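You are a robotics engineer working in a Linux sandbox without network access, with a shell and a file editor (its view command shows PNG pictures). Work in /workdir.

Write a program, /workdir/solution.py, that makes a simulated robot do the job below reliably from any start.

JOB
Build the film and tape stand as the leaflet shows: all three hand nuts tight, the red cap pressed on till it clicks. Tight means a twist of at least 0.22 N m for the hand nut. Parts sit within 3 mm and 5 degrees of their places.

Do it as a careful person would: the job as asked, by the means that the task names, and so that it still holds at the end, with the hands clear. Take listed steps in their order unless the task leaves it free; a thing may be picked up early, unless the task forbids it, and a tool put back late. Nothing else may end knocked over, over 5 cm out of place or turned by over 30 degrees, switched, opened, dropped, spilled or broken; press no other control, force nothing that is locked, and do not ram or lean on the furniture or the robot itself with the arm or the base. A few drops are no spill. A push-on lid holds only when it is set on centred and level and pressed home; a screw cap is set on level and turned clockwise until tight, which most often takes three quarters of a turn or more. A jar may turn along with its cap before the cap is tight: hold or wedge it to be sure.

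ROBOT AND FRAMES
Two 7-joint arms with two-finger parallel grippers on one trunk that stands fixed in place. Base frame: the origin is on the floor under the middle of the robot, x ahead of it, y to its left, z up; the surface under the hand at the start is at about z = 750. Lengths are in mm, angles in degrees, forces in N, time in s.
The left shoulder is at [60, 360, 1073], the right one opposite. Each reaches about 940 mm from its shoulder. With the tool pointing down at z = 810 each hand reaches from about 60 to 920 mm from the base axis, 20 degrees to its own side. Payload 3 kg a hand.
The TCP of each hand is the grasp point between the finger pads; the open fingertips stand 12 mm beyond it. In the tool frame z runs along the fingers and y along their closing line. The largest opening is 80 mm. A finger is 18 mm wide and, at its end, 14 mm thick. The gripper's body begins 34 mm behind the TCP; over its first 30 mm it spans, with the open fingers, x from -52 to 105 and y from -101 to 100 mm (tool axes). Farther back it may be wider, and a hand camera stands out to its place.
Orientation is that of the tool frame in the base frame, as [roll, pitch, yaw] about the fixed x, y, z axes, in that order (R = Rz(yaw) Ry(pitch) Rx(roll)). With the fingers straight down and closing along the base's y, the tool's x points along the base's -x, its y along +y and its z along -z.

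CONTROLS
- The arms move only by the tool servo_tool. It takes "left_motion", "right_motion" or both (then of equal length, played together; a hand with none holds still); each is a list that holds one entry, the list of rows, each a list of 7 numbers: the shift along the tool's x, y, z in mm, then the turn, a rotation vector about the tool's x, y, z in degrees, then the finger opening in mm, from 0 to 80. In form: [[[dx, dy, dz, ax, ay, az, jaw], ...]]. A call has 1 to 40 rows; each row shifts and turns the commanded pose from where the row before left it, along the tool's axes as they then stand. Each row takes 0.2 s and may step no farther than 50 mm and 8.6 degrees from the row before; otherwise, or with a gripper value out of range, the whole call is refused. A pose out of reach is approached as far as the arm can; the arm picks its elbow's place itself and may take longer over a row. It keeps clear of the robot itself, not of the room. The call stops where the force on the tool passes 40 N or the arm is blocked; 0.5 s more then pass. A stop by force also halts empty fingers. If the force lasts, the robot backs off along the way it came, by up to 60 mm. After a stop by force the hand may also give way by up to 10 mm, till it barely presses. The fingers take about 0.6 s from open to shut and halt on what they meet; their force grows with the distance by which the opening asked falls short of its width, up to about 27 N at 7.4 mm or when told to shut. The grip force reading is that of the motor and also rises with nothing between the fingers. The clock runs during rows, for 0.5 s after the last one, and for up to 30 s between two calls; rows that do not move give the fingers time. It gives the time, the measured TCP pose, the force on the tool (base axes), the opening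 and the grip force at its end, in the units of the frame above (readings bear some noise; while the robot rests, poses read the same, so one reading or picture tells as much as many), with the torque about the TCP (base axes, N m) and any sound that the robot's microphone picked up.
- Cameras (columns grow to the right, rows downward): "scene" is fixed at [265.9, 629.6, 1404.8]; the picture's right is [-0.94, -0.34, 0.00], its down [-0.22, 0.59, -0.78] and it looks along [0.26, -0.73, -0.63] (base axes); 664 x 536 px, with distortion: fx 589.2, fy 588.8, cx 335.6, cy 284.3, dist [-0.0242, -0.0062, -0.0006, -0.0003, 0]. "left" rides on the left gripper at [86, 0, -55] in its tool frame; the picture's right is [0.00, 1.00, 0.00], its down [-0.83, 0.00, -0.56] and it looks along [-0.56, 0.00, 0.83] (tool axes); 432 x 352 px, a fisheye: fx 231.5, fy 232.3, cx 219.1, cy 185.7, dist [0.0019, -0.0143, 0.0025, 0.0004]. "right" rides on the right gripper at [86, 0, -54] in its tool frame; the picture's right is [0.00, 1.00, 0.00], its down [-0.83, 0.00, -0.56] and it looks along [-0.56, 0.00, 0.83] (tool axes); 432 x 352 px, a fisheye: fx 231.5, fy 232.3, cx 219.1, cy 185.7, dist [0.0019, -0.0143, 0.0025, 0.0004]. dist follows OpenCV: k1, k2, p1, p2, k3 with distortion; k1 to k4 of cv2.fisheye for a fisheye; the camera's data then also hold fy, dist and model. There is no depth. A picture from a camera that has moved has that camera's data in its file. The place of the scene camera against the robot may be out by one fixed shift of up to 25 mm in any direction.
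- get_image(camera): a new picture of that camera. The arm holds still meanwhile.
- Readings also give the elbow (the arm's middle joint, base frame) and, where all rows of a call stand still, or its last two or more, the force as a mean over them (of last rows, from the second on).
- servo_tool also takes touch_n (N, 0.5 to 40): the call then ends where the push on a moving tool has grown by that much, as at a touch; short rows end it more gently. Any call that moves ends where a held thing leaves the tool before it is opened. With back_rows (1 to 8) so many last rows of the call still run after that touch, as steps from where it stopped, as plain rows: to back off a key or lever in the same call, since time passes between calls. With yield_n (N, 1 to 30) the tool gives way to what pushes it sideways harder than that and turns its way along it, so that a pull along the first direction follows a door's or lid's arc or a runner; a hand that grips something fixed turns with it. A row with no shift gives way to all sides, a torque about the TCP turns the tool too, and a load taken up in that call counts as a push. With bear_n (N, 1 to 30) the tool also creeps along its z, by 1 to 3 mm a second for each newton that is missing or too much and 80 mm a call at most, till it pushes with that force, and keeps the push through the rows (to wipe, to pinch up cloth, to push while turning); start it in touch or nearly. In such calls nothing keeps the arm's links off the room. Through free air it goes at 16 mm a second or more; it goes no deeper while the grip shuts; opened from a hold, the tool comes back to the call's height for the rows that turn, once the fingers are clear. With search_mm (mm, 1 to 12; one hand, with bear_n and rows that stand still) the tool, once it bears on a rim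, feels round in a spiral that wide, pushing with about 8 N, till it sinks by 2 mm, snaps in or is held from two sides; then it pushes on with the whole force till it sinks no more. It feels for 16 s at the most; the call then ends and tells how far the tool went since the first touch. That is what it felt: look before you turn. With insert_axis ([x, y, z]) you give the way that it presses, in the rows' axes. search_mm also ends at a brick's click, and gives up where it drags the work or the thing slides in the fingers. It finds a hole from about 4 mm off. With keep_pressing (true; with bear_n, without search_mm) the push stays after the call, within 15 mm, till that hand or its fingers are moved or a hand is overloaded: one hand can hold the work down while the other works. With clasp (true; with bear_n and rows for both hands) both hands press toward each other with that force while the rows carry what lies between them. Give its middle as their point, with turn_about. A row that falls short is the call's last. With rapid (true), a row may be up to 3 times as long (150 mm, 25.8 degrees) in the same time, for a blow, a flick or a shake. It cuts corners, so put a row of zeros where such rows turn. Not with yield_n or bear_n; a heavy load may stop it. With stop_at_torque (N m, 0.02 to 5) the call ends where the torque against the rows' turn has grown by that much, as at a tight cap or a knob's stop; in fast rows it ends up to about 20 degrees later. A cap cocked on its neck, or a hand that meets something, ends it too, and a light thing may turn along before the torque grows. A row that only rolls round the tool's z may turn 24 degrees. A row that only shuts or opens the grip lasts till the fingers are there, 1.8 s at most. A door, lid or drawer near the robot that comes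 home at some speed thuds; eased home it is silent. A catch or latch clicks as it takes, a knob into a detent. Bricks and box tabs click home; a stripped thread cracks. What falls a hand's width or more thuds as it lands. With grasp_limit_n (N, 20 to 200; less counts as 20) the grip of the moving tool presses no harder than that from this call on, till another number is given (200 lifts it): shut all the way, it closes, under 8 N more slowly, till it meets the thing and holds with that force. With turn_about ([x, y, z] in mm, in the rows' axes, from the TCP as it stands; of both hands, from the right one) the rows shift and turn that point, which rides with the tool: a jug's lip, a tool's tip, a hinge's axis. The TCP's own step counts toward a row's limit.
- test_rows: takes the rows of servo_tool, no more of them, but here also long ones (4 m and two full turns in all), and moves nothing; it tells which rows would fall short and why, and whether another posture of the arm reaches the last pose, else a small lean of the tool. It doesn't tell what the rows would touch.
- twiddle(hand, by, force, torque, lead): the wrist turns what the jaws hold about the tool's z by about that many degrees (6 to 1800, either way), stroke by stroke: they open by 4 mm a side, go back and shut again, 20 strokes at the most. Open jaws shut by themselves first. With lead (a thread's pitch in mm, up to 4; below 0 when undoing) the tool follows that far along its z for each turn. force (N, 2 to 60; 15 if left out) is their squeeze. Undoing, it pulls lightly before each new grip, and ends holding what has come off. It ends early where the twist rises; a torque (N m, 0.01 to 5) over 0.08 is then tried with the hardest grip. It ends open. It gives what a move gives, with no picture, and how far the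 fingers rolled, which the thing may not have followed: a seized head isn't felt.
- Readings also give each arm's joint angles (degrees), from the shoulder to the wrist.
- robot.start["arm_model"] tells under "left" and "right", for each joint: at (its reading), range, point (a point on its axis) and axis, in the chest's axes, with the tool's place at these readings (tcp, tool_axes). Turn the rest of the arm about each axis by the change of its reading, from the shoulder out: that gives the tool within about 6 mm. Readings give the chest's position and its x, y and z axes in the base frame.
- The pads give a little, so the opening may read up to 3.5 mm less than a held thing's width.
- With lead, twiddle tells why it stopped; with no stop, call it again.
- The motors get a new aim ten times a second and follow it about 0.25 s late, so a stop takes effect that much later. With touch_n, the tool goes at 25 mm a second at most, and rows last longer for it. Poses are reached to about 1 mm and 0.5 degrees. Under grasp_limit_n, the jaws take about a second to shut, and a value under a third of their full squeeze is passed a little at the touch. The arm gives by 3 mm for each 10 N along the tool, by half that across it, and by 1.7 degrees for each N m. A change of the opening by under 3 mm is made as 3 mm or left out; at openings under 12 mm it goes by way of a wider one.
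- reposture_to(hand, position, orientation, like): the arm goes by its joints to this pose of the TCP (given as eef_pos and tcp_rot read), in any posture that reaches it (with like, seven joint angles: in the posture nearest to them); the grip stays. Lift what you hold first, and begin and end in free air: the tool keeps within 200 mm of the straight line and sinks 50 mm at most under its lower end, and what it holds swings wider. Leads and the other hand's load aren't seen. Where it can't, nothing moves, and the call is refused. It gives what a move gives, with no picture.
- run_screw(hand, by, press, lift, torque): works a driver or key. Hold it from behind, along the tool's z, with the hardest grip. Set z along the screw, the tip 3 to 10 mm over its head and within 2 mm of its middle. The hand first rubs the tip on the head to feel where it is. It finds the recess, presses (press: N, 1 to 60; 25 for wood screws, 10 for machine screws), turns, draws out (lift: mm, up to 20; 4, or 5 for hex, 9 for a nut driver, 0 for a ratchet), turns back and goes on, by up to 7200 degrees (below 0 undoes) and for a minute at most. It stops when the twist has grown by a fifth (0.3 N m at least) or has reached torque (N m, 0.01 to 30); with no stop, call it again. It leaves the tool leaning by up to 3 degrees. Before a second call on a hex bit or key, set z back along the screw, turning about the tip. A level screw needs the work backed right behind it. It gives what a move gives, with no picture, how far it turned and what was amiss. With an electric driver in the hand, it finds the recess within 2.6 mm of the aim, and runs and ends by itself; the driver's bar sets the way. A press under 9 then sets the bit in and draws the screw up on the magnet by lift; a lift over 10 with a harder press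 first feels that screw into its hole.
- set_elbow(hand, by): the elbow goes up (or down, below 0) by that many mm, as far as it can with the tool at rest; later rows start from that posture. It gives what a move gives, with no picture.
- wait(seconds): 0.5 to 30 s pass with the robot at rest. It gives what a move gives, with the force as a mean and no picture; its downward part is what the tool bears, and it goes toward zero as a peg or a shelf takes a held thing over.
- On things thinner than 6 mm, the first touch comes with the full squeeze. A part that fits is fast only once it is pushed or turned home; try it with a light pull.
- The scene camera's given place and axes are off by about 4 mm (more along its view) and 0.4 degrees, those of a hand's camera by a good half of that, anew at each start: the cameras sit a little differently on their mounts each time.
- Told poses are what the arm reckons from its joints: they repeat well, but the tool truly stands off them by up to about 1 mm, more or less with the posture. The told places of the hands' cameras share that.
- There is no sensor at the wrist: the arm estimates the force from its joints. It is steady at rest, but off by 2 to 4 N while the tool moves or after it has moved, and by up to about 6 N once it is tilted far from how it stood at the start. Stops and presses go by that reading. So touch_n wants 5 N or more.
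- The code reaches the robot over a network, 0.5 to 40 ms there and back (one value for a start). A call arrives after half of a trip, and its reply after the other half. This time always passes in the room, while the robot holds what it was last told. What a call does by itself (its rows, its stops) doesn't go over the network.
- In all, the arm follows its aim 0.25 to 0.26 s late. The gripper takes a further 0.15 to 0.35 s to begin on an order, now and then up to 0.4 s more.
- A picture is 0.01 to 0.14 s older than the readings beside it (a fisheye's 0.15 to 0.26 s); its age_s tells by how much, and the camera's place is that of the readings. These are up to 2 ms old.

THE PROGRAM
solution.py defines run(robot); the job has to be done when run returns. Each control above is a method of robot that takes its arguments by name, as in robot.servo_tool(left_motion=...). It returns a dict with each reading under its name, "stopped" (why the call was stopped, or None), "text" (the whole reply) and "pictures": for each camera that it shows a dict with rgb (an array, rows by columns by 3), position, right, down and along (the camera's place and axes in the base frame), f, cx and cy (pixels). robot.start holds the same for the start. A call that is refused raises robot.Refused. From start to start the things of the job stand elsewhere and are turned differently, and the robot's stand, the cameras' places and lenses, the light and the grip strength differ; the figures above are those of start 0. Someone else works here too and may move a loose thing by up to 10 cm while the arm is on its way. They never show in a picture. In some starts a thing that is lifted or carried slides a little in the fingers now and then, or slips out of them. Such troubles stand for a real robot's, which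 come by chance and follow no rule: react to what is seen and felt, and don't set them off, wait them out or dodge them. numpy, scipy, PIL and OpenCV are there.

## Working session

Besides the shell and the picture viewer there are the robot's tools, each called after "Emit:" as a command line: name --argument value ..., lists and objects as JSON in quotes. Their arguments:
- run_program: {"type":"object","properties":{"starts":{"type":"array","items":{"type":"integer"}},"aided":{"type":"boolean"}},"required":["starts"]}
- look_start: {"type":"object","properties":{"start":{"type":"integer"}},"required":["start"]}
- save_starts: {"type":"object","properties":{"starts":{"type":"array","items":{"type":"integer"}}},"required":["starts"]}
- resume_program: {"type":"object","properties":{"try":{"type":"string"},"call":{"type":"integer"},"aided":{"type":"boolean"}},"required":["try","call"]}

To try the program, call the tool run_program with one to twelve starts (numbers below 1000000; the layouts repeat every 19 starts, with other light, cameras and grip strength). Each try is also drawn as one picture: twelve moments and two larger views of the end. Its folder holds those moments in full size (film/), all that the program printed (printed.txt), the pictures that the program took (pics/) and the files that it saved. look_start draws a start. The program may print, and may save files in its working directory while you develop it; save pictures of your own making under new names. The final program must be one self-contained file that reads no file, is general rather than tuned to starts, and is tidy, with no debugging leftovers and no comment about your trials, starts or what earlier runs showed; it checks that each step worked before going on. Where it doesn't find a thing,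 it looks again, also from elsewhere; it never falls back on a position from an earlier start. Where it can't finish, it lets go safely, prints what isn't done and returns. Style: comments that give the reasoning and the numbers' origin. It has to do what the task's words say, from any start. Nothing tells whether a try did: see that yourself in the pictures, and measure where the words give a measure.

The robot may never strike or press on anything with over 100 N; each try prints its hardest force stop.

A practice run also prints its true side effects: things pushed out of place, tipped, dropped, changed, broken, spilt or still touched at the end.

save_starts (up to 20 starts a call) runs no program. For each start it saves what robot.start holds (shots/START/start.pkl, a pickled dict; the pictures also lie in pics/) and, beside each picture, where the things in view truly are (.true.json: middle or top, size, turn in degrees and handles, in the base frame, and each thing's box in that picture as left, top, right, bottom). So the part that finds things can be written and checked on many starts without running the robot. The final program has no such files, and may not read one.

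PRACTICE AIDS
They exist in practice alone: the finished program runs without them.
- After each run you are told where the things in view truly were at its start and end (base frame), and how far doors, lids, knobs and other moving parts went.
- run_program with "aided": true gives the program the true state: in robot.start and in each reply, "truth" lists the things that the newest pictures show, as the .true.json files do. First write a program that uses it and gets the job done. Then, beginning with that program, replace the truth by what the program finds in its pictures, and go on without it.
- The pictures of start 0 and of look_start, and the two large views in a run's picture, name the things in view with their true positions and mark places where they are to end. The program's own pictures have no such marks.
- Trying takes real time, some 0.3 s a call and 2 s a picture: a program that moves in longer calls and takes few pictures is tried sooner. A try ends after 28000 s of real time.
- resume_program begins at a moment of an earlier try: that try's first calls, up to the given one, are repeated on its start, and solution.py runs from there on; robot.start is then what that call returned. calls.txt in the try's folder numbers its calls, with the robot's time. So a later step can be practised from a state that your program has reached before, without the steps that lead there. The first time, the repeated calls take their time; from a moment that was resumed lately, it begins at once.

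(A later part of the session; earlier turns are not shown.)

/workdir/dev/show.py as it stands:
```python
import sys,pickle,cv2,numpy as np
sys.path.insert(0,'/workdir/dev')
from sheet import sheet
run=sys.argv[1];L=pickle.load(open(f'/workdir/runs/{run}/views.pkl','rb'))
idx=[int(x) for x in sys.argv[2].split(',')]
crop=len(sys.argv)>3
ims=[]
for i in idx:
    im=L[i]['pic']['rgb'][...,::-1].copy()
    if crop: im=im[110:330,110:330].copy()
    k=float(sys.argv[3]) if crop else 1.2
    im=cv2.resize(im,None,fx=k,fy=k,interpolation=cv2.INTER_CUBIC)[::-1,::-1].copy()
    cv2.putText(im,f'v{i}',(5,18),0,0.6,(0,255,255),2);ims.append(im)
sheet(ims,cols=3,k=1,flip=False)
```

```bash
cd /workdir && cat src/h_job.py
```

```text
# ---------------------------------------------------------------------------------------------
# The job
# ---------------------------------------------------------------------------------------------

TOUCH = 8.0     # a touch: safely over the 2 to 4 N by which the force reading drifts in motion

# Views of the base: yaw, pitch, and how far the hand stands back from its middle.
CALIBRATION_VIEWS = ((60, 0, 100), (0, 0, 100), (-70, 10, 150), (-140, -20, 0), (-70, -10, 45), (0, -15, 20))
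# Views of one hand's half of the table, from 245 over the plate: ahead, outward, yaw and pitch.
FIRST_VIEWS = ((110, 120, 0, -10), (110, 340, 0, -10), (-20, 340, 0, -5))
MORE_VIEWS = ((-110, 60, 0, -10), (-110, 400, 0, -10), (70, 500, 0, -10), (170, 240, 0, -15), (130, 200, -110, -10))


def on_post(base, kind, post, height):
    return Part(kind, post_point(base, post, height + kind.height / 2))


class Job:
    def __init__(self, robot):
        self.hands = [Hand(robot, 'left'), Hand(robot, 'right')]
        self.active = None      # the hand over the table; the other one is parked
        self.base = self.sheet = None
        self.loose = []         # the parts on the table
        self.done = []          # the steps that are finished
        self.overview = []      # views of the bare table, to find room for setting a part down
        self.source = None      # the pose in which the held part was taken

    # ----- what stands where -----

    def stack(self, skip_post=None):
        return [on_post(self.base, *step) for step in self.done if step[1] != skip_post]

    def obstacles(self, skip_parts=(), skip_post=None):
        parts = [p for p in self.loose if p not in skip_parts] + self.stack(skip_post)
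        posts = [post for name, post in POSTS.items() if name != skip_post]
        return np.vstack([fixtures(self.base, posts, self.sheet), *map(surface, parts)])

    def wanted(self):
        """How many parts of each kind should be on the table."""
        gone = [step[0] for step in self.done] + [hand.load.kind for hand in self.hands if hand.load]
        return {kind: kind.count - gone.count(kind) for kind in KINDS if kind.count > gone.count(kind)}

    def missing(self, kind):
        return sum(p.kind is kind for p in self.loose) < self.wanted().get(kind, 0)

    def search(self, views):
        """The loose parts that these views show."""
        stack = self.stack()

        def allowed(part, view):
            return not (over_plate(self.base, part.middle) or hidden(stack, view.eye, part.middle[None])[0]
                        or self.sheet is not None and behind_leaflet(self.sheet, view.eye, part.middle))
        return find_parts(views, self.wanted(), allowed)

    def refresh(self, view):
        """Notes parts that have turned up at new places in this view: someone else works here too."""
        seen = self.search([view])
        for new in seen:
            if new.rating > 0.9 and not any(overlap(new, old) and old.kind is not new.kind for old in self.loose):
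                same = [old for old in self.loose if old.kind is new.kind]
                if not any(np.linalg.norm(new.middle - old.middle) < 10 for old in same):
                    unseen = [old for old in same if not any(np.linalg.norm(p.middle - old.middle) < 10 for p in seen)]
                    if self.missing(new.kind):
                        self.loose.append(new)
                    elif unseen:
                        old = min(unseen, key=lambda p: np.linalg.norm(p.middle - new.middle))
                        old.middle, old.axis = new.middle, new.axis

    def follow_base(self, hand, view):
        """Refits the base, which is loose and may creep as parts are felt onto its posts.  Tells if it fits."""
        base = track_base(view, self.base, self.done, self.loose + ([hand.held] if hand.load else []))
        self.base = self.base if base is None else base
        return base is not None

    # ----- getting about -----

    def drive(self, hand, goal):
        """Takes the hand toward goal over everything in between, and lets it come to rest.  Tells if it got there."""
        obstacles = self.obstacles()
        way = carrying_route(hand, goal, obstacles, self.base) if hand.load else route(hand, goal, obstacles)
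        reply = hand.move(*way, step=23 if hand.load else 45, rest=2)
        if not reply['stopped'] and 2 < np.linalg.norm(hand.pose.pos - goal.pos) < 25:
            reply = hand.move(goal, rest=2)
        if reply['stopped']:
            raise Trouble(f'the {hand.side} hand was {reply["stopped"]}')
        return np.linalg.norm(hand.pose.pos - goal.pos) < 6

    def unwind(self, hand):
        """Resets the arm's posture, high over the table as the hand swings about in that."""
        high = Pose(np.array([450, self.base[1] + 200 * hand.sign, 1070]))
        self.drive(hand, high)
        hand.reposture(high.pos)

    def go(self, hand, goal):
        """Takes the hand to goal.  A wound arm is unwound first, lest it run into a joint's end with a load."""
        if hand.wound and not hand.load and np.linalg.norm(hand.pose.pos - goal.pos) > 100:
            self.unwind(hand)
        if not self.drive(hand, goal):
            self.unwind(hand)
            if not self.drive(hand, goal):
                raise Trouble(f'the {hand.side} hand does not reach its goal')

    def parking(self, sign):
        """As far to its side as the wall lets a hand wait; nearer than 440 to the shoulder, the elbow swings out."""
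        aside = sign * self.base[1] - RIGHT_WALL - 145
        ahead = np.sqrt(max(440 ** 2 - (aside - SHOULDER[1]) ** 2, 290 ** 2))
        return np.array([SHOULDER[0] + ahead, sign * aside, 1070])

    def park(self, hand):
        self.go(hand, Pose(self.parking(hand.sign)))

    def travel(self, hand, goal, jaw=None):
        """Takes the hand to goal, once the other one is out of its way."""
        if self.active is not hand:
            self.park(self.active)
            self.active = hand
        hand.jaw = hand.jaw if jaw is None else jaw
        self.go(hand, goal)

    def look_from(self, hand, pos, yaw, pitch=0):
        """A view from this place, or from the nearest one that the arm reaches with room to spare."""
        x, y, z = in_base(self.base, pos)       # turned any way, the hand spans up to 115 from the TCP
        pos = on_base(self.base, [min(x, BACK_WALL - 145), max(y, RIGHT_WALL + 145), z])
        pose, obstacles = Pose.pitched(pos, yaw, pitch), self.obstacles()
        for _ in range(60):
            if hand.spare_reach(pose) < 10:
                pose = pose.at(pose.pos - 10 * heading(hand.bearing(pose.pos)))
            elif clearance(hand, pose, 80, obstacles, hand.load) < 12:
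                pose = pose.raised(10)
            else:
                break
        self.travel(hand, pose, jaw=None if hand.load else 80)
        return hand.look()

    # ----- looking round -----

    def find_base(self):
        left, right = self.hands
        right.move(Pose(np.array([400.0, -430.0, 1070.0])))
        self.active = left
        views = []
        for x, y in ((420, 60), (420, -130), (560, 200), (330, 0)):
            left.move(Pose(np.array([x, y, 1090.0])), jaw=80, rest=2)
            views.append(left.look())
            self.base = rough_base(views)
            if self.base is not None:
                return
        raise Trouble('the blue base is not in sight')

    def calibrate_hand(self, hand):
        """Circles the base 60 over its tallest post, with the camera on every side that the wrist allows."""
        for _ in range(3):
            views = [self.look_from(hand, self.base[:3] + 220 * UP - back * heading(yaw * hand.sign), yaw * hand.sign, pitch)
                     for yaw, pitch, back in CALIBRATION_VIEWS]
            rough = rough_base(views)
            self.base, mount, support = calibrate(views, self.base if rough is None else rough)
            if support > 0.6:       # else the base may have been moved between the views
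                break
        else:
            raise Trouble('the base does not look as it should')
        hand.mount, hand.wood = mount, wood_tint(views, self.base)
        for view in views:
            view.set_wood(hand.wood)
        self.overview += views

    def side_views(self, hand, places):
        return [self.look_from(hand, self.base[:3] + [x, y * hand.sign, 245], yaw * hand.sign, pitch)
                for x, y, yaw, pitch in places]

    def begin(self):
        self.find_base()
        views = []
        for hand in self.hands:
            hand.neighbour = self.parking(-hand.sign)
            self.calibrate_hand(hand)
            views += self.side_views(hand, FIRST_VIEWS)
        self.sheet = find_leaflet(views, self.base)
        self.loose = self.search(views)
        if any(map(self.missing, KINDS)):
            self.survey()

    def inspect(self, part):
        """Looks closely at a part that may lie any way up, and corrects or drops its entry."""
        hand = min(self.hands, key=lambda hand: abs(np.linalg.norm(hand.shoulder - part.middle) - 550))
        bearing = hand.bearing(part.middle)
        views = [self.look_from(hand, part.middle + (part.kind.size + rise) * UP, bearing + yaw * hand.sign)
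                 for rise, yaw in ((120, 0), (35, 80), (35, 0), (35, -80), (35, -170))]
        self.loose.remove(part)
        part = any_way_up(views, part.kind, part.middle, self.loose + self.stack(), self.sheet)
        mounted = any(p.kind is part.kind and np.linalg.norm(p.middle - part.middle) < 12 for p in self.stack())
        if part.rating > 0.85 and not mounted:      # real parts rate 1 or more from this near, other things under 0.8
            self.loose.append(part)

    def find_stray(self, kind, views):
        """Looks for a part that does not stand on the table, and inspects the likeliest finds."""
        known = self.loose + self.stack()
        finds = [any_way_up(nearest_views(views, Part(kind, spot)), kind, spot, known, self.sheet)
                 for spot in stray_spots(views, kind, known, self.base, self.sheet)]
        for part in sorted(finds, key=lambda p: -p.rating):
            borne = over_plate(self.base, part.middle, kind.radius) or part.bottom < PLATE_Z + 5
            if borne and part.rating > 0.7 and self.missing(kind) and not any(overlap(part, p) for p in self.loose):
                self.loose.append(part)
                self.inspect(part)

    def survey(self):
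        """Looks over the whole table anew, then closely at what may have fallen."""
        stood, views = [p for p in self.loose if p.tilt < FALLEN], []
        for hand in sorted(self.hands, key=lambda hand: hand is not self.active):
            views += self.side_views(hand, FIRST_VIEWS + MORE_VIEWS)
        self.loose = self.search(views)
        # From afar, a fallen part can look like one that stands, and another thing's rim like the missing part.
        moved = [part for part in self.loose if not any(p.kind is part.kind and overlap(p, part) for p in stood)]
        for kind in filter(self.missing, KINDS):
            self.find_stray(kind, views)
        for part in moved:
            self.inspect(part)
            if self.missing(part.kind):
                self.find_stray(part.kind, views)

    def refind_base(self, hand):
        """Finds the base again after it has been moved farther than one close view can follow."""
        views = [self.look_from(hand, self.base[:3] + [-130, y, 290], 0, -10) for y in (90, -90)]
        rough = rough_base(views)
        self.base = self.base if rough is None else rough
        if not any([self.follow_base(hand, view) for view in views]):
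            raise Trouble('the base is no longer where it was')

    # ----- taking a part -----

    def choose_place(self, hand, load, step, tried=()):
        """The best pose in which this hand holds the load home on its post, or None.

        The camera's errors turn with the hand, so after a miss a yaw far from those tried is best.
        """
        kind, post, height = step
        foot = post_point(self.base, post, max(height, POSTS[post][3] - PALM - kind.grip))
        options = [(sum(0.3 * max(0, 70 - abs(yaw - old)) for old in tried), holding_upright(load, foot, yaw))
                   for yaw in hand.yaws(foot, 10.6)]
        return best_pose(hand, options, Hold(kind.width, kind.wall, release(kind)), self.obstacles(skip_post=post))

    def choose_hand(self, part, step, skip_parts=()):
        """The best grip of either hand; one that cannot also reach the post has to pass the part on."""
        choices, obstacles = [], self.obstacles(skip_parts=(part, *skip_parts))
        for hand in self.hands:
            choice = choose_grip(hand, part, obstacles) if part.tilt < FALLEN \
                else choose_fallen_grip(hand, part, obstacles, self.base)
            if choice:
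                choice.cost += 3 * (hand is not self.active) - 0.02 * hand.sign * (part.middle[1] - self.base[1])
                if step:
                    place = self.choose_place(hand, grip_pose(part, 0, 0, 1).to_tool(part), step)
                    choice.cost += min(place.cost, 30) if place else 45
                choices.append(choice)
        return min(choices, key=lambda choice: choice.cost, default=None)

    def make_way(self, part):
        """For a part that no hand can grip: moves one of the fewest neighbours aside, or else draws it nearer."""
        near = sorted(self.loose, key=lambda p: np.linalg.norm(p.middle - part.middle))[1:6]
        hand = min(self.hands, key=lambda hand: np.linalg.norm(hand.shoulder - part.middle))
        fixed = self.obstacles(skip_parts=self.loose)
        cornered = part.kind in (PAD, SEAT) and part.tilt < FALLEN and not choose_grip(hand, part, fixed)
        for group in (g for count in range(4) for g in itertools.combinations(near, count)):
            drag = cornered and choose_drag(hand, part, self.obstacles(skip_parts=(part, *group)), fixed)
            if drag and not group:
                return self.drag(part, *drag)
            if drag or group and self.choose_hand(part, None, group):
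                for other in group:
                    if self.choose_hand(other, None):
                        return self.set_down(self.pick(other, None), away=True)
        raise Trouble(f'no hand gets at the {part.kind.name}')

    def drag(self, part, touch, shift):
        """Slides a flat part over the table under a fingertip that presses with about 4 N."""
        hand, planned = touch.hand, part.middle
        self.travel(hand, touch.pose.raised(40), jaw=80)
        self.locate(hand, part, [])
        if np.linalg.norm(part.middle - planned) < 8:
            hand.move(touch.pose.at(touch.pose.pos + part.middle - planned).raised(8), step=8, rest=1)
            hand.move(hand.aim.raised(-13), step=1.5, touch_n=TOUCH - 2)
            pressed = hand.aim.raised(-1.5)
            hand.move(pressed, pressed.at(pressed.pos + shift), step=3, rest=1)
< truncated lines 281-330 >
...it

    def pick(self, part, step):
        """Grips and lifts the part.  Returns the hand."""
        choice = self.approach(part, step)
        hand, self.source = choice.hand, choice.pose
        self.grasp(hand, part, choice.pose, choice.hold)
        self.loose.remove(part)
        stopped = hand.move(hover_over(self.source, part.kind).raised(10), step=15, rest=2)['stopped']
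        hand.measure_load()
        if stopped:
            raise Trouble(f'the {part.kind.name} did not come up')
        return hand

    # ----- setting a part down -----

    def plain(self, spot, radius):
        """Whether the table is bare wood round this spot, with no edge or step."""
        ring = np.array([spot + r * heading(a) for r in np.linspace(0, radius, 5) for a in range(0, 360, 20)])
        for view in self.overview:
            pixels = view.project(ring)
            if view.shows(pixels).all() and view.read(view.colour('wood'), pixels).min() > 0.5:
                return True
        return False

    def choose_rest(self, hand, away):
        """The pose that stands the held part on the free table before the base; away keeps it far from the posts.

        The hand cannot always lean far enough for a fallen part, and comes as near as it can.  Let go
        within 0.7 of its tipping angle, the part settles by itself; else a tall one is laid on its
        side.  One that was upside down is let go 10 higher, for more lean.  With no room, it goes back.
        """
        kind, obstacles = hand.load.kind, self.obstacles()
        tilts = [tilt for tilt in (*range(0, 109, 6), 180) if tilt < 0.7 * kind.tipping or tilt == 90 or kind.height < 60]
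        if angle_between(hand.load.axis, -UP) < 20:
            tilts = [0]
        elif kind.small and abs(hand.load.axis[1]) > 0.7:       # held by its faces: a lean would dig a finger in
            tilts = [90]
        options = []
        for gap, y in itertools.product((45, 85, 125), range(-280, 281, 40)):
            spot = on_base(self.base, [-PLATE[0] - gap - kind.radius, y, TABLE_Z - PLATE_Z])
            room = (np.linalg.norm(obstacles[:, :2] - spot[:2], axis=1)).min() - kind.radius
            if room > 35 and self.plain(spot, kind.radius + 8):
                cost = (-0.2 * gap - 0.1 * y * hand.sign if away else 0.03 * abs(y)) + 0.3 * max(0, 90 - room)
                for yaw, tilt in itertools.product(hand.yaws(spot, 21), tilts):
                    pose = holding_upright(hand.load, spot + 10 * (90 < tilt < 180) * UP, yaw, tilt)
                    # Laid crosswise, it leaves room for a hand at its ends.  The lean's limit keeps the elbow high.
                    lengthwise = abs(pose.to_world(hand.load).axis[0]) if tilt > kind.tipping else 0
                    if np.linalg.norm(pose.lean) < 58:
                        options.append((cost + 3 * tilt + 60 * lengthwise, pose))
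        choice = best_pose(hand, options, hand.hold, obstacles)
        return choice.pose if choice else self.source

    def set_down(self, hand, away=False):
        """Puts the held part on the table, planning anew if it turns in the fingers on the way."""
        for _ in range(3):
            planned, rest = hand.load, self.choose_rest(hand, away)
            self.travel(hand, rest.raised(25))
            hand.measure_load()
            if angle_between(planned.axis, hand.load.axis) < 3:
                break
        level = rest.to_world(planned).bottom
        rest = rest.raised(level - rest.to_world(hand.load).bottom)
        hand.move(rest.raised(9), step=10)
        touched = hand.move(off_floor(rest.raised(-3), hand.hold, self.base, TABLE_Z), step=1, touch_n=TOUCH - 2)['stopped']
        part = hand.held
        if not touched:     # it drops the last millimetre or two
            part.middle[2] += level - part.bottom
        self.loose.append(part)
        hand.let_go(hover_over(hand.aim, part.kind).pos[2], hand.hold.opening)
        if part.tilt > 4:
            self.inspect(part)

    def fetch(self, step):
        """Returns a hand that holds a part for this step nearly upright and can reach its post."""
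        kind = step[0]
        for _ in range(7):
            parts = [p for p in self.loose if p.kind is kind]
            if not parts:
                raise Trouble(f'no {kind.name} is in sight')
            costs = [getattr(self.choose_hand(p, step), 'cost', 1e3) for p in parts]
            hand = self.pick(parts[int(np.argmin(costs))], step)
            if angle_between(hand.load.axis, -UP) < 6 and self.choose_place(hand, hand.load, step):
                return hand
            self.set_down(hand)
        raise Trouble(f'no good grip on the {kind.name}')

    # ----- putting a part on its post -----

    def foot_height(self, hand):
        return hand.held.foot[2] - self.base[2]

    def off_post(self, hand, post):
        return np.linalg.norm((hand.held.foot - post_point(self.base, post, 0))[:2])

    def centre_pad(self, hand):
        """Brings the pad's bore right over the post's tip.  Tells if it did.

        The grip pinches the soft bore, so the pad goes on only as it is let go, and tips off if it
        is a millimetre out.  Centred, it takes the bevelled tip in and lies 0.8 lower than beside it.
        """
        over = hand.aim

        def touch(aside):
            hand.move(hand.aim.at_height(over.pos[2]), over.at(over.pos + aside * over.axes[:, 1]), rest=1)
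            hand.move(hand.aim.raised(-11), step=1, touch_n=TOUCH - 2)
            return hand.pose.pos[2]

        left, right = touch(3.5), touch(-3.5)
        level = abs(left - right) < 0.45        # otherwise the bore lies toward the lower side
        dip = (np.mean([left, right]) if level else max(left, right)) - 0.6
        for _ in range(3):
            if touch(0 if level else 1.5 * np.sign(right - left)) > dip:
                hand.move(rest=3, bear_n=TOUCH, search_mm=3)
            if hand.pose.pos[2] <= dip:
                hand.measure_load()     # pushed far beside its bore, it sinks too, by swinging in the fingers
                return hand.held.tilt < 6
        return False

    def lower(self, hand, step):
        """Lowers the held part along its post as far as it goes, or as the palm allows.  Tells if it got there.

        It can catch on the post's tip and on ledges in its bore; there it is felt free.
        """
        kind, post, height = step
        # A nut meets its thread 7 over its place, and the cap its catch 2 over it.
        seat = height + {NUT: 7, CAP: 2}.get(kind, 0)

        def short(margin):      # where the palm stops it, a part slides on by itself
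            return min(self.foot_height(hand) - seat + margin, hand.pose.pos[2] - self.base[2] - POSTS[post][3] + PALM)

        for _ in range(6):
            hand.move(hand.aim.raised(-short(3)), step=3, touch_n=TOUCH)
            if short(0) > 3:    # it may just have slid in the fingers, and feeling round would then drag the base
                self.follow_base(hand, hand.measure_load())
            if short(0) <= 3:
                return True
            caught = hand.pose.pos[2]
            if self.off_post(hand, post) < 5:
                hand.move(rest=3, bear_n=TOUCH, search_mm=4)
            if self.off_post(hand, post) > 9 or hand.pose.pos[2] > caught - 1.5:    # beside the post, or stuck
                break
            if short(0) <= 3:
                return True
        return False

    def put_on(self, hand, step):
        """Threads the held part on its post."""
        kind, post, _ = step
        top, tried = POSTS[post][3], []
        for _ in range(4):
            choice = self.choose_place(hand, hand.load, step, tried)
            if choice is None or angle_between(hand.load.axis, -UP) > 8:
                break
            self.travel(hand, holding_upright(hand.load, post_point(self.base, post, top + 16), choice.pose.yaw))
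            if not self.follow_base(hand, hand.measure_load()):
                self.refind_base(hand)
                continue
            hand.move(holding_upright(hand.load, post_point(self.base, post, top + 5), choice.pose.yaw), step=8, rest=1)
            if self.centre_pad(hand) if kind is PAD else self.lower(hand, step):
                return
            hand.move(hand.aim.raised(self.base[2] + top + 16 - hand.held.bottom), step=10)
            tried.append(choice.pose.yaw)
        raise Trouble(f'the {kind.name} does not go on its post')

    def regrip(self, step, rise):
        """Works down a part that hangs on its post this far over its place.

        Where the post is in the palm's way, the part is taken off with a pitched grip and put on anew.
        """
        kind, post, height = step
        part = on_post(self.base, kind, post, height + rise)
        load = grip_pose(part, 0, 0, 1).to_tool(part)
        choices = [self.choose_place(hand, load, (kind, post, height + rise)) for hand in self.hands]
        choice = min(filter(None, choices), key=lambda c: c.cost + 3 * (c.hand is not self.active), default=None)
        if choice is None or height + rise + kind.grip < POSTS[post][3] - PALM:
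            self.loose = [p for p in self.loose if not overlap(p, part)] + [part]
            hand = self.pick(part, None)
            self.set_down(hand)
            return self.put_on(self.fetch(step), step)
        hold = Hold.across(kind)
        self.travel(choice.hand, choice.pose.at_height(self.base[2] + POSTS[post][3] + 40), jaw=hold.opening)
        self.grasp(choice.hand, part, choice.pose, hold)
        self.lower(choice.hand, step)

    def leave_post(self, hand, step):
        """Lets go and rises clear of part and post."""
        kind, post, _ = step
        top = max(hand.pose.pos[2] + kind.height - kind.grip, self.base[2] + POSTS[post][3])
        hand.let_go(top + 40, release(kind))

    def press_cap(self, hand, step):
        """Presses the cap ever harder with the shut fingertips until it clicks: 5 to about 25 N by the job's text.

        In the grip it would slide up at about 22 N.
        """
        kind, post, height = step
        over = hand.aim.at(post_point(self.base, post, height + kind.height + 22))
        hand.move(jaw=0)
        hand.move(over, step=10, rest=1)
        hand.move(over.raised(-12), step=2, touch_n=TOUCH)
        for force in (13, 20, 26, 30):
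            if not hand.clicked:
                hand.move(rest=6, bear_n=force)
        hand.move(over.raised(25), step=10)
        return hand.clicked

    def tighten(self, hand):
        """Runs the nut down its 1.25 mm thread, about six turns, to a twist well over the 0.22 N m asked."""
        for _ in range(5):
            stopped = hand.twiddle(by=1800, force=20, lead=1.25, torque=0.3)['stopped']
            if stopped:
                return 'twist' in stopped
        return False

    def height_on_post(self, step):
        """Looks at the post from up to three sides; returns how far over its place the part sits, or None."""
        kind, post, height = step
        hand, top = self.active, POSTS[post][3]
        over = post_point(self.base, post, max(top, height + kind.height) + 40)
        for yaw in (hand.aim.yaw, *hand.bearing(over) + hand.sign * np.array([40, -60])):
            view = self.look_from(hand, over - 60 * heading(yaw), yaw)
            self.follow_base(hand, view)
            parts = [judge([view], on_post(self.base, kind, post, z)) for z in np.arange(height, top + 3, 2.0)]
            best = judge([view], fit_part([view], max(parts, key=lambda p: p.evidence), (0.4, 0.4, 4, 0.5, 0.5)))
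            rise = best.foot[2] - self.base[2] - height
            # A part rates 0.8 to 1.2 and a bare post up to 0.4, or 0.6 where the leaflet's print lies behind its tip.
            if best.rating > (0.6 if rise < 3 else 0.75):
                return rise
        return None

    # ----- the steps -----

    def free_hand(self, step):
        """After trouble: lets a held part go where it is safe, on its post or on the table."""
        hand, (kind, post, _) = self.active, step
        hand.move(rest=3)
        if hand.load and hand.width > EMPTY:
            threaded = self.off_post(hand, post) < 4 and self.foot_height(hand) < POSTS[post][3] - 4
            if not (threaded and hand.load.kind is kind):
                self.set_down(hand)
                return
        hand.let_go(max(hand.pose.pos[2], self.base[2] + 200), release(kind))

    def work(self, step, rise):
        """Puts the step's part on, or works it down if it hangs by this rise.  Tells if it was made fast."""
        kind = step[0]
        if rise is None:
            self.put_on(self.fetch(step), step)
        else:
            self.regrip(step, rise)
        tight = kind is not NUT or self.tighten(self.active)
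        self.leave_post(self.active, step)
        return self.press_cap(self.active, step) if kind is CAP else tight

    def mount(self, step):
        """One step of the leaflet.  A look at the post decides whether it is done, or where to take it up again."""
        kind = step[0]
        rise, troubled, fast = None, False, kind not in (NUT, CAP)
        for hand in self.hands:
            hand.clicked = False
        for attempt in range(7):
            try:
                if troubled:
                    self.free_hand(step)
                    troubled = False
                if attempt:
                    rise = self.height_on_post(step)
                if fast and rise is not None and rise < 3:      # the job's 3 mm; parts that are home read up to 1.6
                    return
                if rise is None and (attempt or self.missing(kind)):
                    self.survey()
                    if attempt and self.missing(kind):      # its twin must not go on top of it
                        raise Trouble(f'a {kind.name} is lost')
                fast = self.work(step, rise)
            except Trouble as trouble:
                print(trouble)
                troubled = True
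        raise Trouble(f'the {kind.name} is not home on its post')

    def build(self):
        self.begin()
        for step in STEPS[len(self.done):]:
            self.mount(step)
            self.done.append(step)
        self.park(self.active)

    def give_up(self):
        """Sets down what is still held, on the free table or else right below, and rises."""
        hand = self.active
        if hand is not None and hand.load:
            try:
                self.free_hand(STEPS[len(self.done)])
            except Trouble:
                hand.move(hand.aim.raised(TABLE_Z - hand.held.foot[2]), step=4, touch_n=TOUCH)
                hand.let_go(PLATE_Z + 200, hand.hold.opening)


def run(robot):
    job = Job(robot)
    try:
        job.build()
    except (Trouble, robot.Refused) as trouble:
        job.give_up()
        print(f'stopped, as {trouble}; not done:')
        for kind, post, _ in STEPS[len(job.done):]:
            print(f'  the {kind.name} on the {post} post')
```

```bash
cd /workdir && dev/py dev/show.py 055_start135 26,27,47,48,49,162 && cat src/g_plan.py
```

```text
# ---------------------------------------------------------------------------------------------
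# Keeping clear of things
# ---------------------------------------------------------------------------------------------

# The rest of the hand as (low, high) boxes in tool axes, measured in pictures of it.
HAND_BOXES = (((-22, -101, -75), (22, 101, -34)),       # palm
              ((-26, -101, -110), (26, 101, -60)),
              ((-52, -16, -84), (-22, 16, -42)),        # cable box
              ((70, -16, -88), (112, 16, -46)),         # camera
              ((22, -12, -105), (82, 12, -66)),         # its bracket
              ((-46, -46, -290), (46, 46, -100)),       # wrist
              ((-88, -26, -150), (88, 26, -110)))       # the grip on the wrist


def surface(part):
    """Points about 7 mm apart on a part's flanks and upper faces, with a radius that closes the gaps."""
    points = []
    for radius, low, high in part.kind.tiers:
        rings = [(radius, z) for z in np.linspace(low, high, int((high - low) / 12) + 2)]
        rings += [(r, high) for r in np.arange(radius - 9, part.kind.wall - 10 if part.kind.wall else 0, -9)]
        for r, z in rings:
            a = np.linspace(0, 2 * np.pi, int(r * 0.9) + 3, endpoint=False)
            points.append(np.c_[r * np.cos(a), r * np.sin(a), np.full(len(a), z)])
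    points = part.foot + np.vstack(points) @ part.frame.T
    return np.c_[points, np.full(len(points), 1.0)]


def fixtures(base, posts, sheet):
    """Obstacle points (x, y, z, radius) of the plate, these posts, the leaflet and the walls."""
    plate = on_base(base, list(itertools.product(np.linspace(-PLATE[0], PLATE[0], 11),
                                                 np.linspace(-PLATE[1], PLATE[1], 30), [0])))
    huge = 1e5      # a wall is a ball so big that its curve does not matter
    walls = on_base(base, [(BACK_WALL + huge, 0, 300), (0, RIGHT_WALL - huge, 300)])
    points = [np.insert(plate, 3, 0.0, axis=1), np.insert(walls, 3, huge + 10, axis=1)]
    for x, y, radius, height in posts:
        post = on_base(base, [(x, y, z) for z in np.arange(height - radius, 0, -6)])
        points.append(np.c_[post, np.full(len(post), radius)])
    if sheet is not None:
        points.append(np.insert(sheet_points(sheet), 3, 3.0, axis=1))
    return np.vstack(points)


def above(obstacles, part):
    """The obstacles without what this part rests on."""
    return obstacles[obstacles[:, 2] > part.bottom + 2]


def box_gap(boxes, points, radii):
    low, high = np.moveaxis(np.array(boxes, float), 1, 0)
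    outside = np.maximum(np.maximum(low - points[:, None], points[:, None] - high), 0)
    return (np.sqrt((outside ** 2).sum(-1)).min(1) - radii).min()


def rod_gap(start, end, radius, obstacles):
    along = end - start
    share = np.clip((obstacles[:, :3] - start) @ along / (along @ along), 0, 1)
    return (np.linalg.norm(obstacles[:, :3] - start - share[:, None] * along, axis=1) - obstacles[:, 3]).min() - radius


def clearance(hand, pose, jaw, obstacles, load=None):
    """The least distance, up to 40, of the hand, its forearm and its load from the obstacles and the board."""
    axes = pose.axes
    lowest = min((box_corners(*box) @ axes[2]).min() for box in HAND_BOXES[:4]) + pose.pos[2]
    gaps = [40.0, lowest - TABLE_Z - BOARD]
    near = obstacles[np.linalg.norm(obstacles[:, :3] - pose.pos + 70 * axes[:, 2], axis=1) - obstacles[:, 3] < 230]
    if len(near):
        gaps.append(box_gap((*HAND_BOXES, *finger_boxes(jaw)), (near[:, :3] - pose.pos) @ axes, near[:, 3]))
    wrist, inward = hand.wrist(pose)
    high = obstacles[obstacles[:, 2] > min(wrist[2], hand.shoulder[2]) - 120]
    if len(high):
        # The wrist's housings are about 100 thick; the elbow lies over the line to the shoulder.
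        across, to_shoulder = np.cross(axes[:, 2], inward), unit(hand.shoulder - wrist)
        gaps += [rod_gap(wrist - 88 * inward, wrist, 48, high), rod_gap(wrist - 75 * across, wrist + 75 * across, 50, high),
                 rod_gap(wrist + 100 * to_shoulder, wrist + 350 * to_shoulder, 58, high)]
    if load is not None:
        part = pose.to_world(load)
        gaps.append(part.bottom - TABLE_Z - BOARD)
        if len(near):
            local = (near[:, :3] - part.middle) @ part.frame
            outside = np.c_[np.hypot(*local[:, :2].T) - part.kind.radius, abs(local[:, 2]) - part.kind.height / 2]
            gaps.append((np.linalg.norm(np.maximum(outside, 0), axis=1) - near[:, 3]).min())
    return min(gaps)


def shaft_clearance(hand, pose, jaw, obstacles, enough=3.0):
    """The clearance on the way straight down to this pose; stops early once it is not enough."""
    gap = 40.0
    for rise in (0, 25, 50, 80, 110, 140):
        gap = min(gap, clearance(hand, pose.raised(rise), jaw, obstacles))
        if gap < enough:
            break
    return gap


def route(hand, goal, obstacles, via=()):
    """Waypoints to goal, by way of these places, that clear everything by 14.

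    An empty hand keeps to the height of the higher end, as far as the arm reaches there.  A load
    rides 50 over the table and rises only where it has to, so that it cannot fall far.
    Rising is no help against a wall; a hand that turns near one stands off it.
    """
    start, is_wall = hand.aim, obstacles[:, 3] > 1e3
    walls, obstacles = obstacles[is_wall], obstacles[~is_wall]
    level = start.pos[2] - hand.held.bottom + TABLE_Z + 50 if hand.load else max(start.pos[2], goal.pos[2])
    floor = level if hand.load else min(start.pos[2], goal.pos[2])
    poses = [start.at_height(floor)]
    for count, place in enumerate((*via, goal.pos), 1):
        poses += poses[-1].steps_to(start.toward(goal, count / (len(via) + 1)).at(place).at_height(floor), 44, 15)

    def off_walls(pose):
        for wall in walls:
            gap = clearance(hand, pose.at_height(wall[2]), hand.jaw, wall[None], hand.load)
            pose = pose.at(pose.pos + max(0, 4 - gap) * unit(pose.pos - wall[:3]))
        return pose

    def clear_height(pose):
        while pose.pos[2] < 1200 and clearance(hand, pose, hand.jaw, obstacles, hand.load) < 14:
            pose = pose.raised(10)
        return pose.pos[2]

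    poses = list(map(off_walls, poses))
    at_ends = list(map(clear_height, poses))
    legs = [max(clear_height(a.toward(b, 0.5)), *at_ends[k:k + 2]) for k, (a, b) in enumerate(zip(poses, poses[1:]))]
    waypoints = []
    for pose, lowest in zip(poses, np.maximum([legs[0], *legs], [*legs, legs[-1]])):
        reached = [z for z in np.arange(level, lowest, -10) if hand.spare_reach(pose.at_height(z)) > 8]
        waypoints.append(pose.at_height(max(reached, default=lowest)))
    return [*waypoints, goal]


def carrying_route(hand, goal, obstacles, base):
    """The route, straight or round the plate, on which a slip would do the least harm.

    A part that drops flat on the table stays upright; one that strikes the stand tumbles.
    """
    outside = PLATE[:2] + hand.load.kind.radius + hand.load.kind.wall + 20
    start, end = (in_base(base, pose.pos) for pose in (hand.aim, goal))
    vias = [()]
    for x in (outside[0], -outside[0]):
        abreast, corner = on_base(base, [(x, end[1], 0), (x, np.sign(start[1]) * outside[1], 0)])
        vias += [(abreast,), (corner, abreast)]

    def harm(waypoints):
        total = 0.0
        for a, b in zip([hand.aim, *waypoints], waypoints):
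            part = a.toward(b, 0.5).to_world(hand.load)
            fall = part.bottom - TABLE_Z + 300 * over_plate(base, part.middle, part.kind.radius)
            total += np.linalg.norm(b.pos - a.pos) * fall
            total += 1e6 * (min(hand.spare_reach(b), hand.spare_roll(b)) < 0)
        return total
    return min((route(hand, goal, obstacles, via) for via in vias), key=harm)


@dataclass(frozen=True)
class Hold:
    """A way for the jaws to take a part."""
    width: float        # what they read on it
    offset: float       # how far its middle then lies along the closing line
    opening: float      # how far they open before and after

    @classmethod
    def across(cls, kind, width=None):
        """The hold across the axis, with 10 mm of play on each side; the soft pad is wider than it reads."""
        width = kind.width if width is None else width
        return cls(width, kind.wall, min(80.0, width + (31 if kind.soft else 22)))


def release(kind):
    """The jaws' opening to let go on the stand; a roll's inner finger is then close to the hub's stem."""
    return kind.width + (7 if kind.wall else 16)


def hover_over(grip, kind):
    """The pose over a grip that has the fingertips 28 over the part's top."""
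    return grip.raised(kind.height - kind.grip + 40)


@dataclass(eq=False)
class Choice:
    cost: float
    hand: Hand
    pose: Pose
    hold: Hold


def strain(hand, pose):
    """A cost that keeps the arm from its stretched pose and its last joint from needless turns."""
    return 0.5 * max(0, 25 - hand.spare_reach(pose)) + 0.015 * abs(pose.yaw - hand.aim.yaw) \
        + 0.1 * max(0, 35 - hand.spare_roll(pose))


def best_pose(hand, options, hold, obstacles):
    """The best Choice among (cost, pose) options that the arm reaches with 4 mm of clearance, or None."""
    best = None
    options = [(cost + strain(hand, pose), pose) for cost, pose in options
               if min(hand.spare_reach(pose), hand.spare_roll(pose)) >= 0]
    for cost, pose in sorted(options, key=lambda option: option[0]):
        if best is not None and cost >= best.cost:
            break
        gap = 0 if hand.cramped(pose) or hand.crowds(pose) else shaft_clearance(hand, pose, hold.opening, obstacles, 4.0)
        cost += 0.1 * max(0, 24 - gap) ** 2
        if gap >= 4 and (best is None or cost < best.cost):
            best = Choice(cost, hand, pose, hold)
    return best


def grip_pose(part, yaw, pitch, side):
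    """The tool on a part, along its axis but for the pitch; side picks a wide roll's wall."""
    kind = part.kind
    axes = part.frame @ Pose.pitched(np.zeros(3), yaw, pitch).axes
    # Pitched fingers dip a corner, 9 from their middle, and are raised by as much.
    dip = 12 * np.cos(np.radians(pitch)) + 9 * abs(np.sin(np.radians(pitch))) - 12
    height = kind.grip + (dip if kind.grip < 35 else 0)
    return Pose.of(part.foot + height * part.axis + side * kind.wall * axes[:, 1], axes, yaw)


def choose_grip(hand, part, obstacles):
    """The best grip on a standing part.  A pitch reaches farther, but the part must then be regripped."""
    options = [(0 if pitch == 0 else 40 + abs(pitch), grip_pose(part, yaw, pitch, side))
               for pitch in (0, 8, -8, 14, -14, 20, -20, -26, -32, -38)
               for yaw in hand.yaws(part.middle, 10.6)
               for side in ((1, -1) if part.kind.wall else (1,))]
    return best_pose(hand, options, Hold.across(part.kind), above(obstacles, part))


def poses_across(hand, part, height):
    """Poses round a fallen part just under this height of it: along its axis, or with the closing line level.

    Some stand a little aside or higher, for a part that has rolled against something.
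    """
    kind, sides = part.kind, (1, -1) if part.kind.wall else (1,)
    if part.tilt < 50:
        yield from (grip_pose(part, yaw, 0, side) for yaw in hand.yaws(part.middle, 21) for side in sides)
    bearing = np.degrees(np.arctan2(part.axis[1], part.axis[0]))
    for yaw in bearing + 180 * np.arange(-2, 3):
        for end, back, side, aside in itertools.product((1, -1) if kind.reversible else (1,), (2, 7, 12), sides, (0, 7, -7)):
            top = part.middle + end * (height - back - kind.height / 2) * part.axis
            pos = top + (side * kind.wall + aside) * heading(yaw + 90)
            if hand.spare_roll(Pose(pos, yaw)) > 0:
                yield from (Pose.pitched(pos, yaw, pitch).raised(rise)
                            for pitch in (-44, -39, -32, -24, -12, 0, 12, 20, 26) for rise in (0, 6))


def off_floor(pose, hold, base, level):
    """The pose, raised where the open fingertips would come within 1.5 of this level, the table or the board.

    Fingertips that touch them jam as they open or shut.
    """
    tips = pose.pos + box_corners((-9, -hold.opening / 2 - 14, 12), (9, hold.opening / 2 + 14, 12)) @ pose.axes.T
    floor = max(level, TABLE_Z + BOARD * (in_base(base, tips)[:, 0].max() > BOARD_FRONT - 4))
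    return pose.raised(max(0, floor + 1.5 - tips[:, 2].min()))


def grips_across(hand, part, tier, base):
    """The hold across this tier of a fallen part, and (cost, pose) options for it.

    The nearer the tool is to the part's axis, the less it must lean to stand the part up.  It can
    lean by 58 degrees for that, but by only 32 where the camera sinks toward the table by a low part.
    """
    kind, (radius, low, high), options = part.kind, tier, []
    hold = Hold.across(kind, 2 * radius if len(kind.tiers) > 1 else None)
    gripped = part.foot + np.arange(low, high)[:, None] * part.axis
    skin = surface(part)[:, :3]
    wider = skin[np.linalg.norm(np.cross(skin - part.foot, part.axis), axis=1) > radius + 2]
    for pose in poses_across(hand, part, min(high, kind.grip)):
        pose, axes = off_floor(pose, hold, base, part.bottom), pose.axes
        x, y, z = ((gripped - pose.pos) @ axes).T
        contact = np.sum((abs(x) < 8) & (-5 < z) & (z < 11.5))      # the length of it that lies between the pads
        if contact >= 6 and (not len(wider) or box_gap(finger_boxes(hold.width), (wider - pose.pos) @ axes - [0, y[0], 0], 1) > 0):
            axis = pose.to_tool(part).axis
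            lean = angle_between(axis, -UP)
            short = max(0, lean - (58 if axis[0] > 0 or high > 50 else 32))
            cost = 0.3 * lean + 1.5 * short + max(0, 16 - contact) + abs(abs(y[0]) - kind.wall)
            options.append((2 * cost, pose))
    return hold, options


def grips_by_faces(hand, part, base):
    """The hold on the two faces of a part that lies on its side, of a hub on those of its drum, and options for it.

    Rolled over by a sideways lean of the hand, a wide part falls flat when it is let go.  A small
    one can at least be carried out of a corner.
    """
    kind, options = part.kind, []
    thickness, reach = (18, 28) if kind is HUB else (kind.height, kind.wall)
    hold = Hold(thickness, (kind.height - thickness) / 2, thickness + 18 if kind.small else 80)
    for aside, side in itertools.product(range(-30, 31, 10), (1, -1)):
        outward = turn(aside * part.axis) @ unit(UP - part.axis[2] * part.axis)
        pos = part.foot + thickness / 2 * part.axis + reach * outward
        axes = np.c_[np.cross(side * part.axis, -outward), side * part.axis, -outward]
        pose = Pose.of(pos, axes, hand.bearing(pos) - 45 * hand.sign)
        options.append((150 + abs(aside) / 3, off_floor(pose, hold, base, part.bottom)))
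    return hold, options


def choose_fallen_grip(hand, part, obstacles, base):
    """The best grip on a fallen part, by any tier that is long enough for the pads and fits the jaws."""
    kind = part.kind
    ways = [grips_across(hand, part, (radius, low, high), base) for radius, low, high in kind.tiers
            if high - low > 7 and (radius < 30 or kind.wall)]
    if (kind is HUB or kind.wall) and 45 < part.tilt < 140 or kind.size < 20 and 80 < part.tilt < 100:
        ways.append(grips_by_faces(hand, part, base))
    # The part's own flanges may be in the way too, but need no margin.
    obstacles = np.vstack([above(obstacles, part), surface(part) - [0, 0, 0, 4]])
    choices = [best_pose(hand, options, hold, obstacles) for hold, options in ways]
    return min(filter(None, choices), key=lambda choice: choice.cost, default=None)


def choose_drag(hand, part, obstacles, fixed):
    """A fingertip on a flat part's top and the shift that frees it of the fixed obstacles, or None.

    With the jaws wide open the hand stands 47 to one side, clear of what blocks a centred grip.
    """
    top_radius, _, height = part.kind.tiers[-1]
    spot = part.middle + UP * height / 2 - 0.55 * top_radius * heading(hand.bearing(part.middle))
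    options, obstacles = [], above(obstacles, part)
    for pitch, yaw, side in itertools.product((14, 20, -14, -20, -26, -32, -38), hand.yaws(spot, 5.3), (47, -47)):
        pose = Pose.pitched(spot, yaw, pitch)
        options.append((0.2 * abs(pitch), pose.at(spot - pose.axes @ [9 * np.sign(pitch), side, 12])))
    touch = best_pose(hand, options, Hold(0, 47, 80), obstacles)
    drags = []
    for inward, aside in itertools.product((10, 25, 50), (-50, -25, 25, 50)) if touch else ():
        shift = turn([0, 0, hand.bearing(spot)]) @ [-inward, aside, 0]
        moved = Part(part.kind, part.middle + shift, part.axis)
        if rod_gap(part.middle, moved.middle, part.kind.radius, obstacles) > 6 \
                and shaft_clearance(hand, touch.pose.at(touch.pose.pos + shift), 80, obstacles) > 4:
            grips = ((0, choose_grip(hand, moved, obstacles)), (25, choose_grip(hand, moved, fixed)))
            drags += [(cost + grip.cost, touch, shift) for cost, grip in grips if grip]
    return min(drags, key=lambda drag: drag[0])[1:] if drags else None


def holding_upright(load, foot, yaw, tilt=0):
    """The tool pose that stands the held part at this place: upright, or short of that by this tilt."""
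    axes = Pose(np.zeros(3), yaw).axes
    lean = swing(axes @ load.axis, UP)
    axes = turn(lean - tilt * unit(lean)) @ axes
    pose = Pose.of(foot - axes @ load.foot, axes, yaw)
    return pose.raised(foot[2] - pose.to_world(load).bottom)
```

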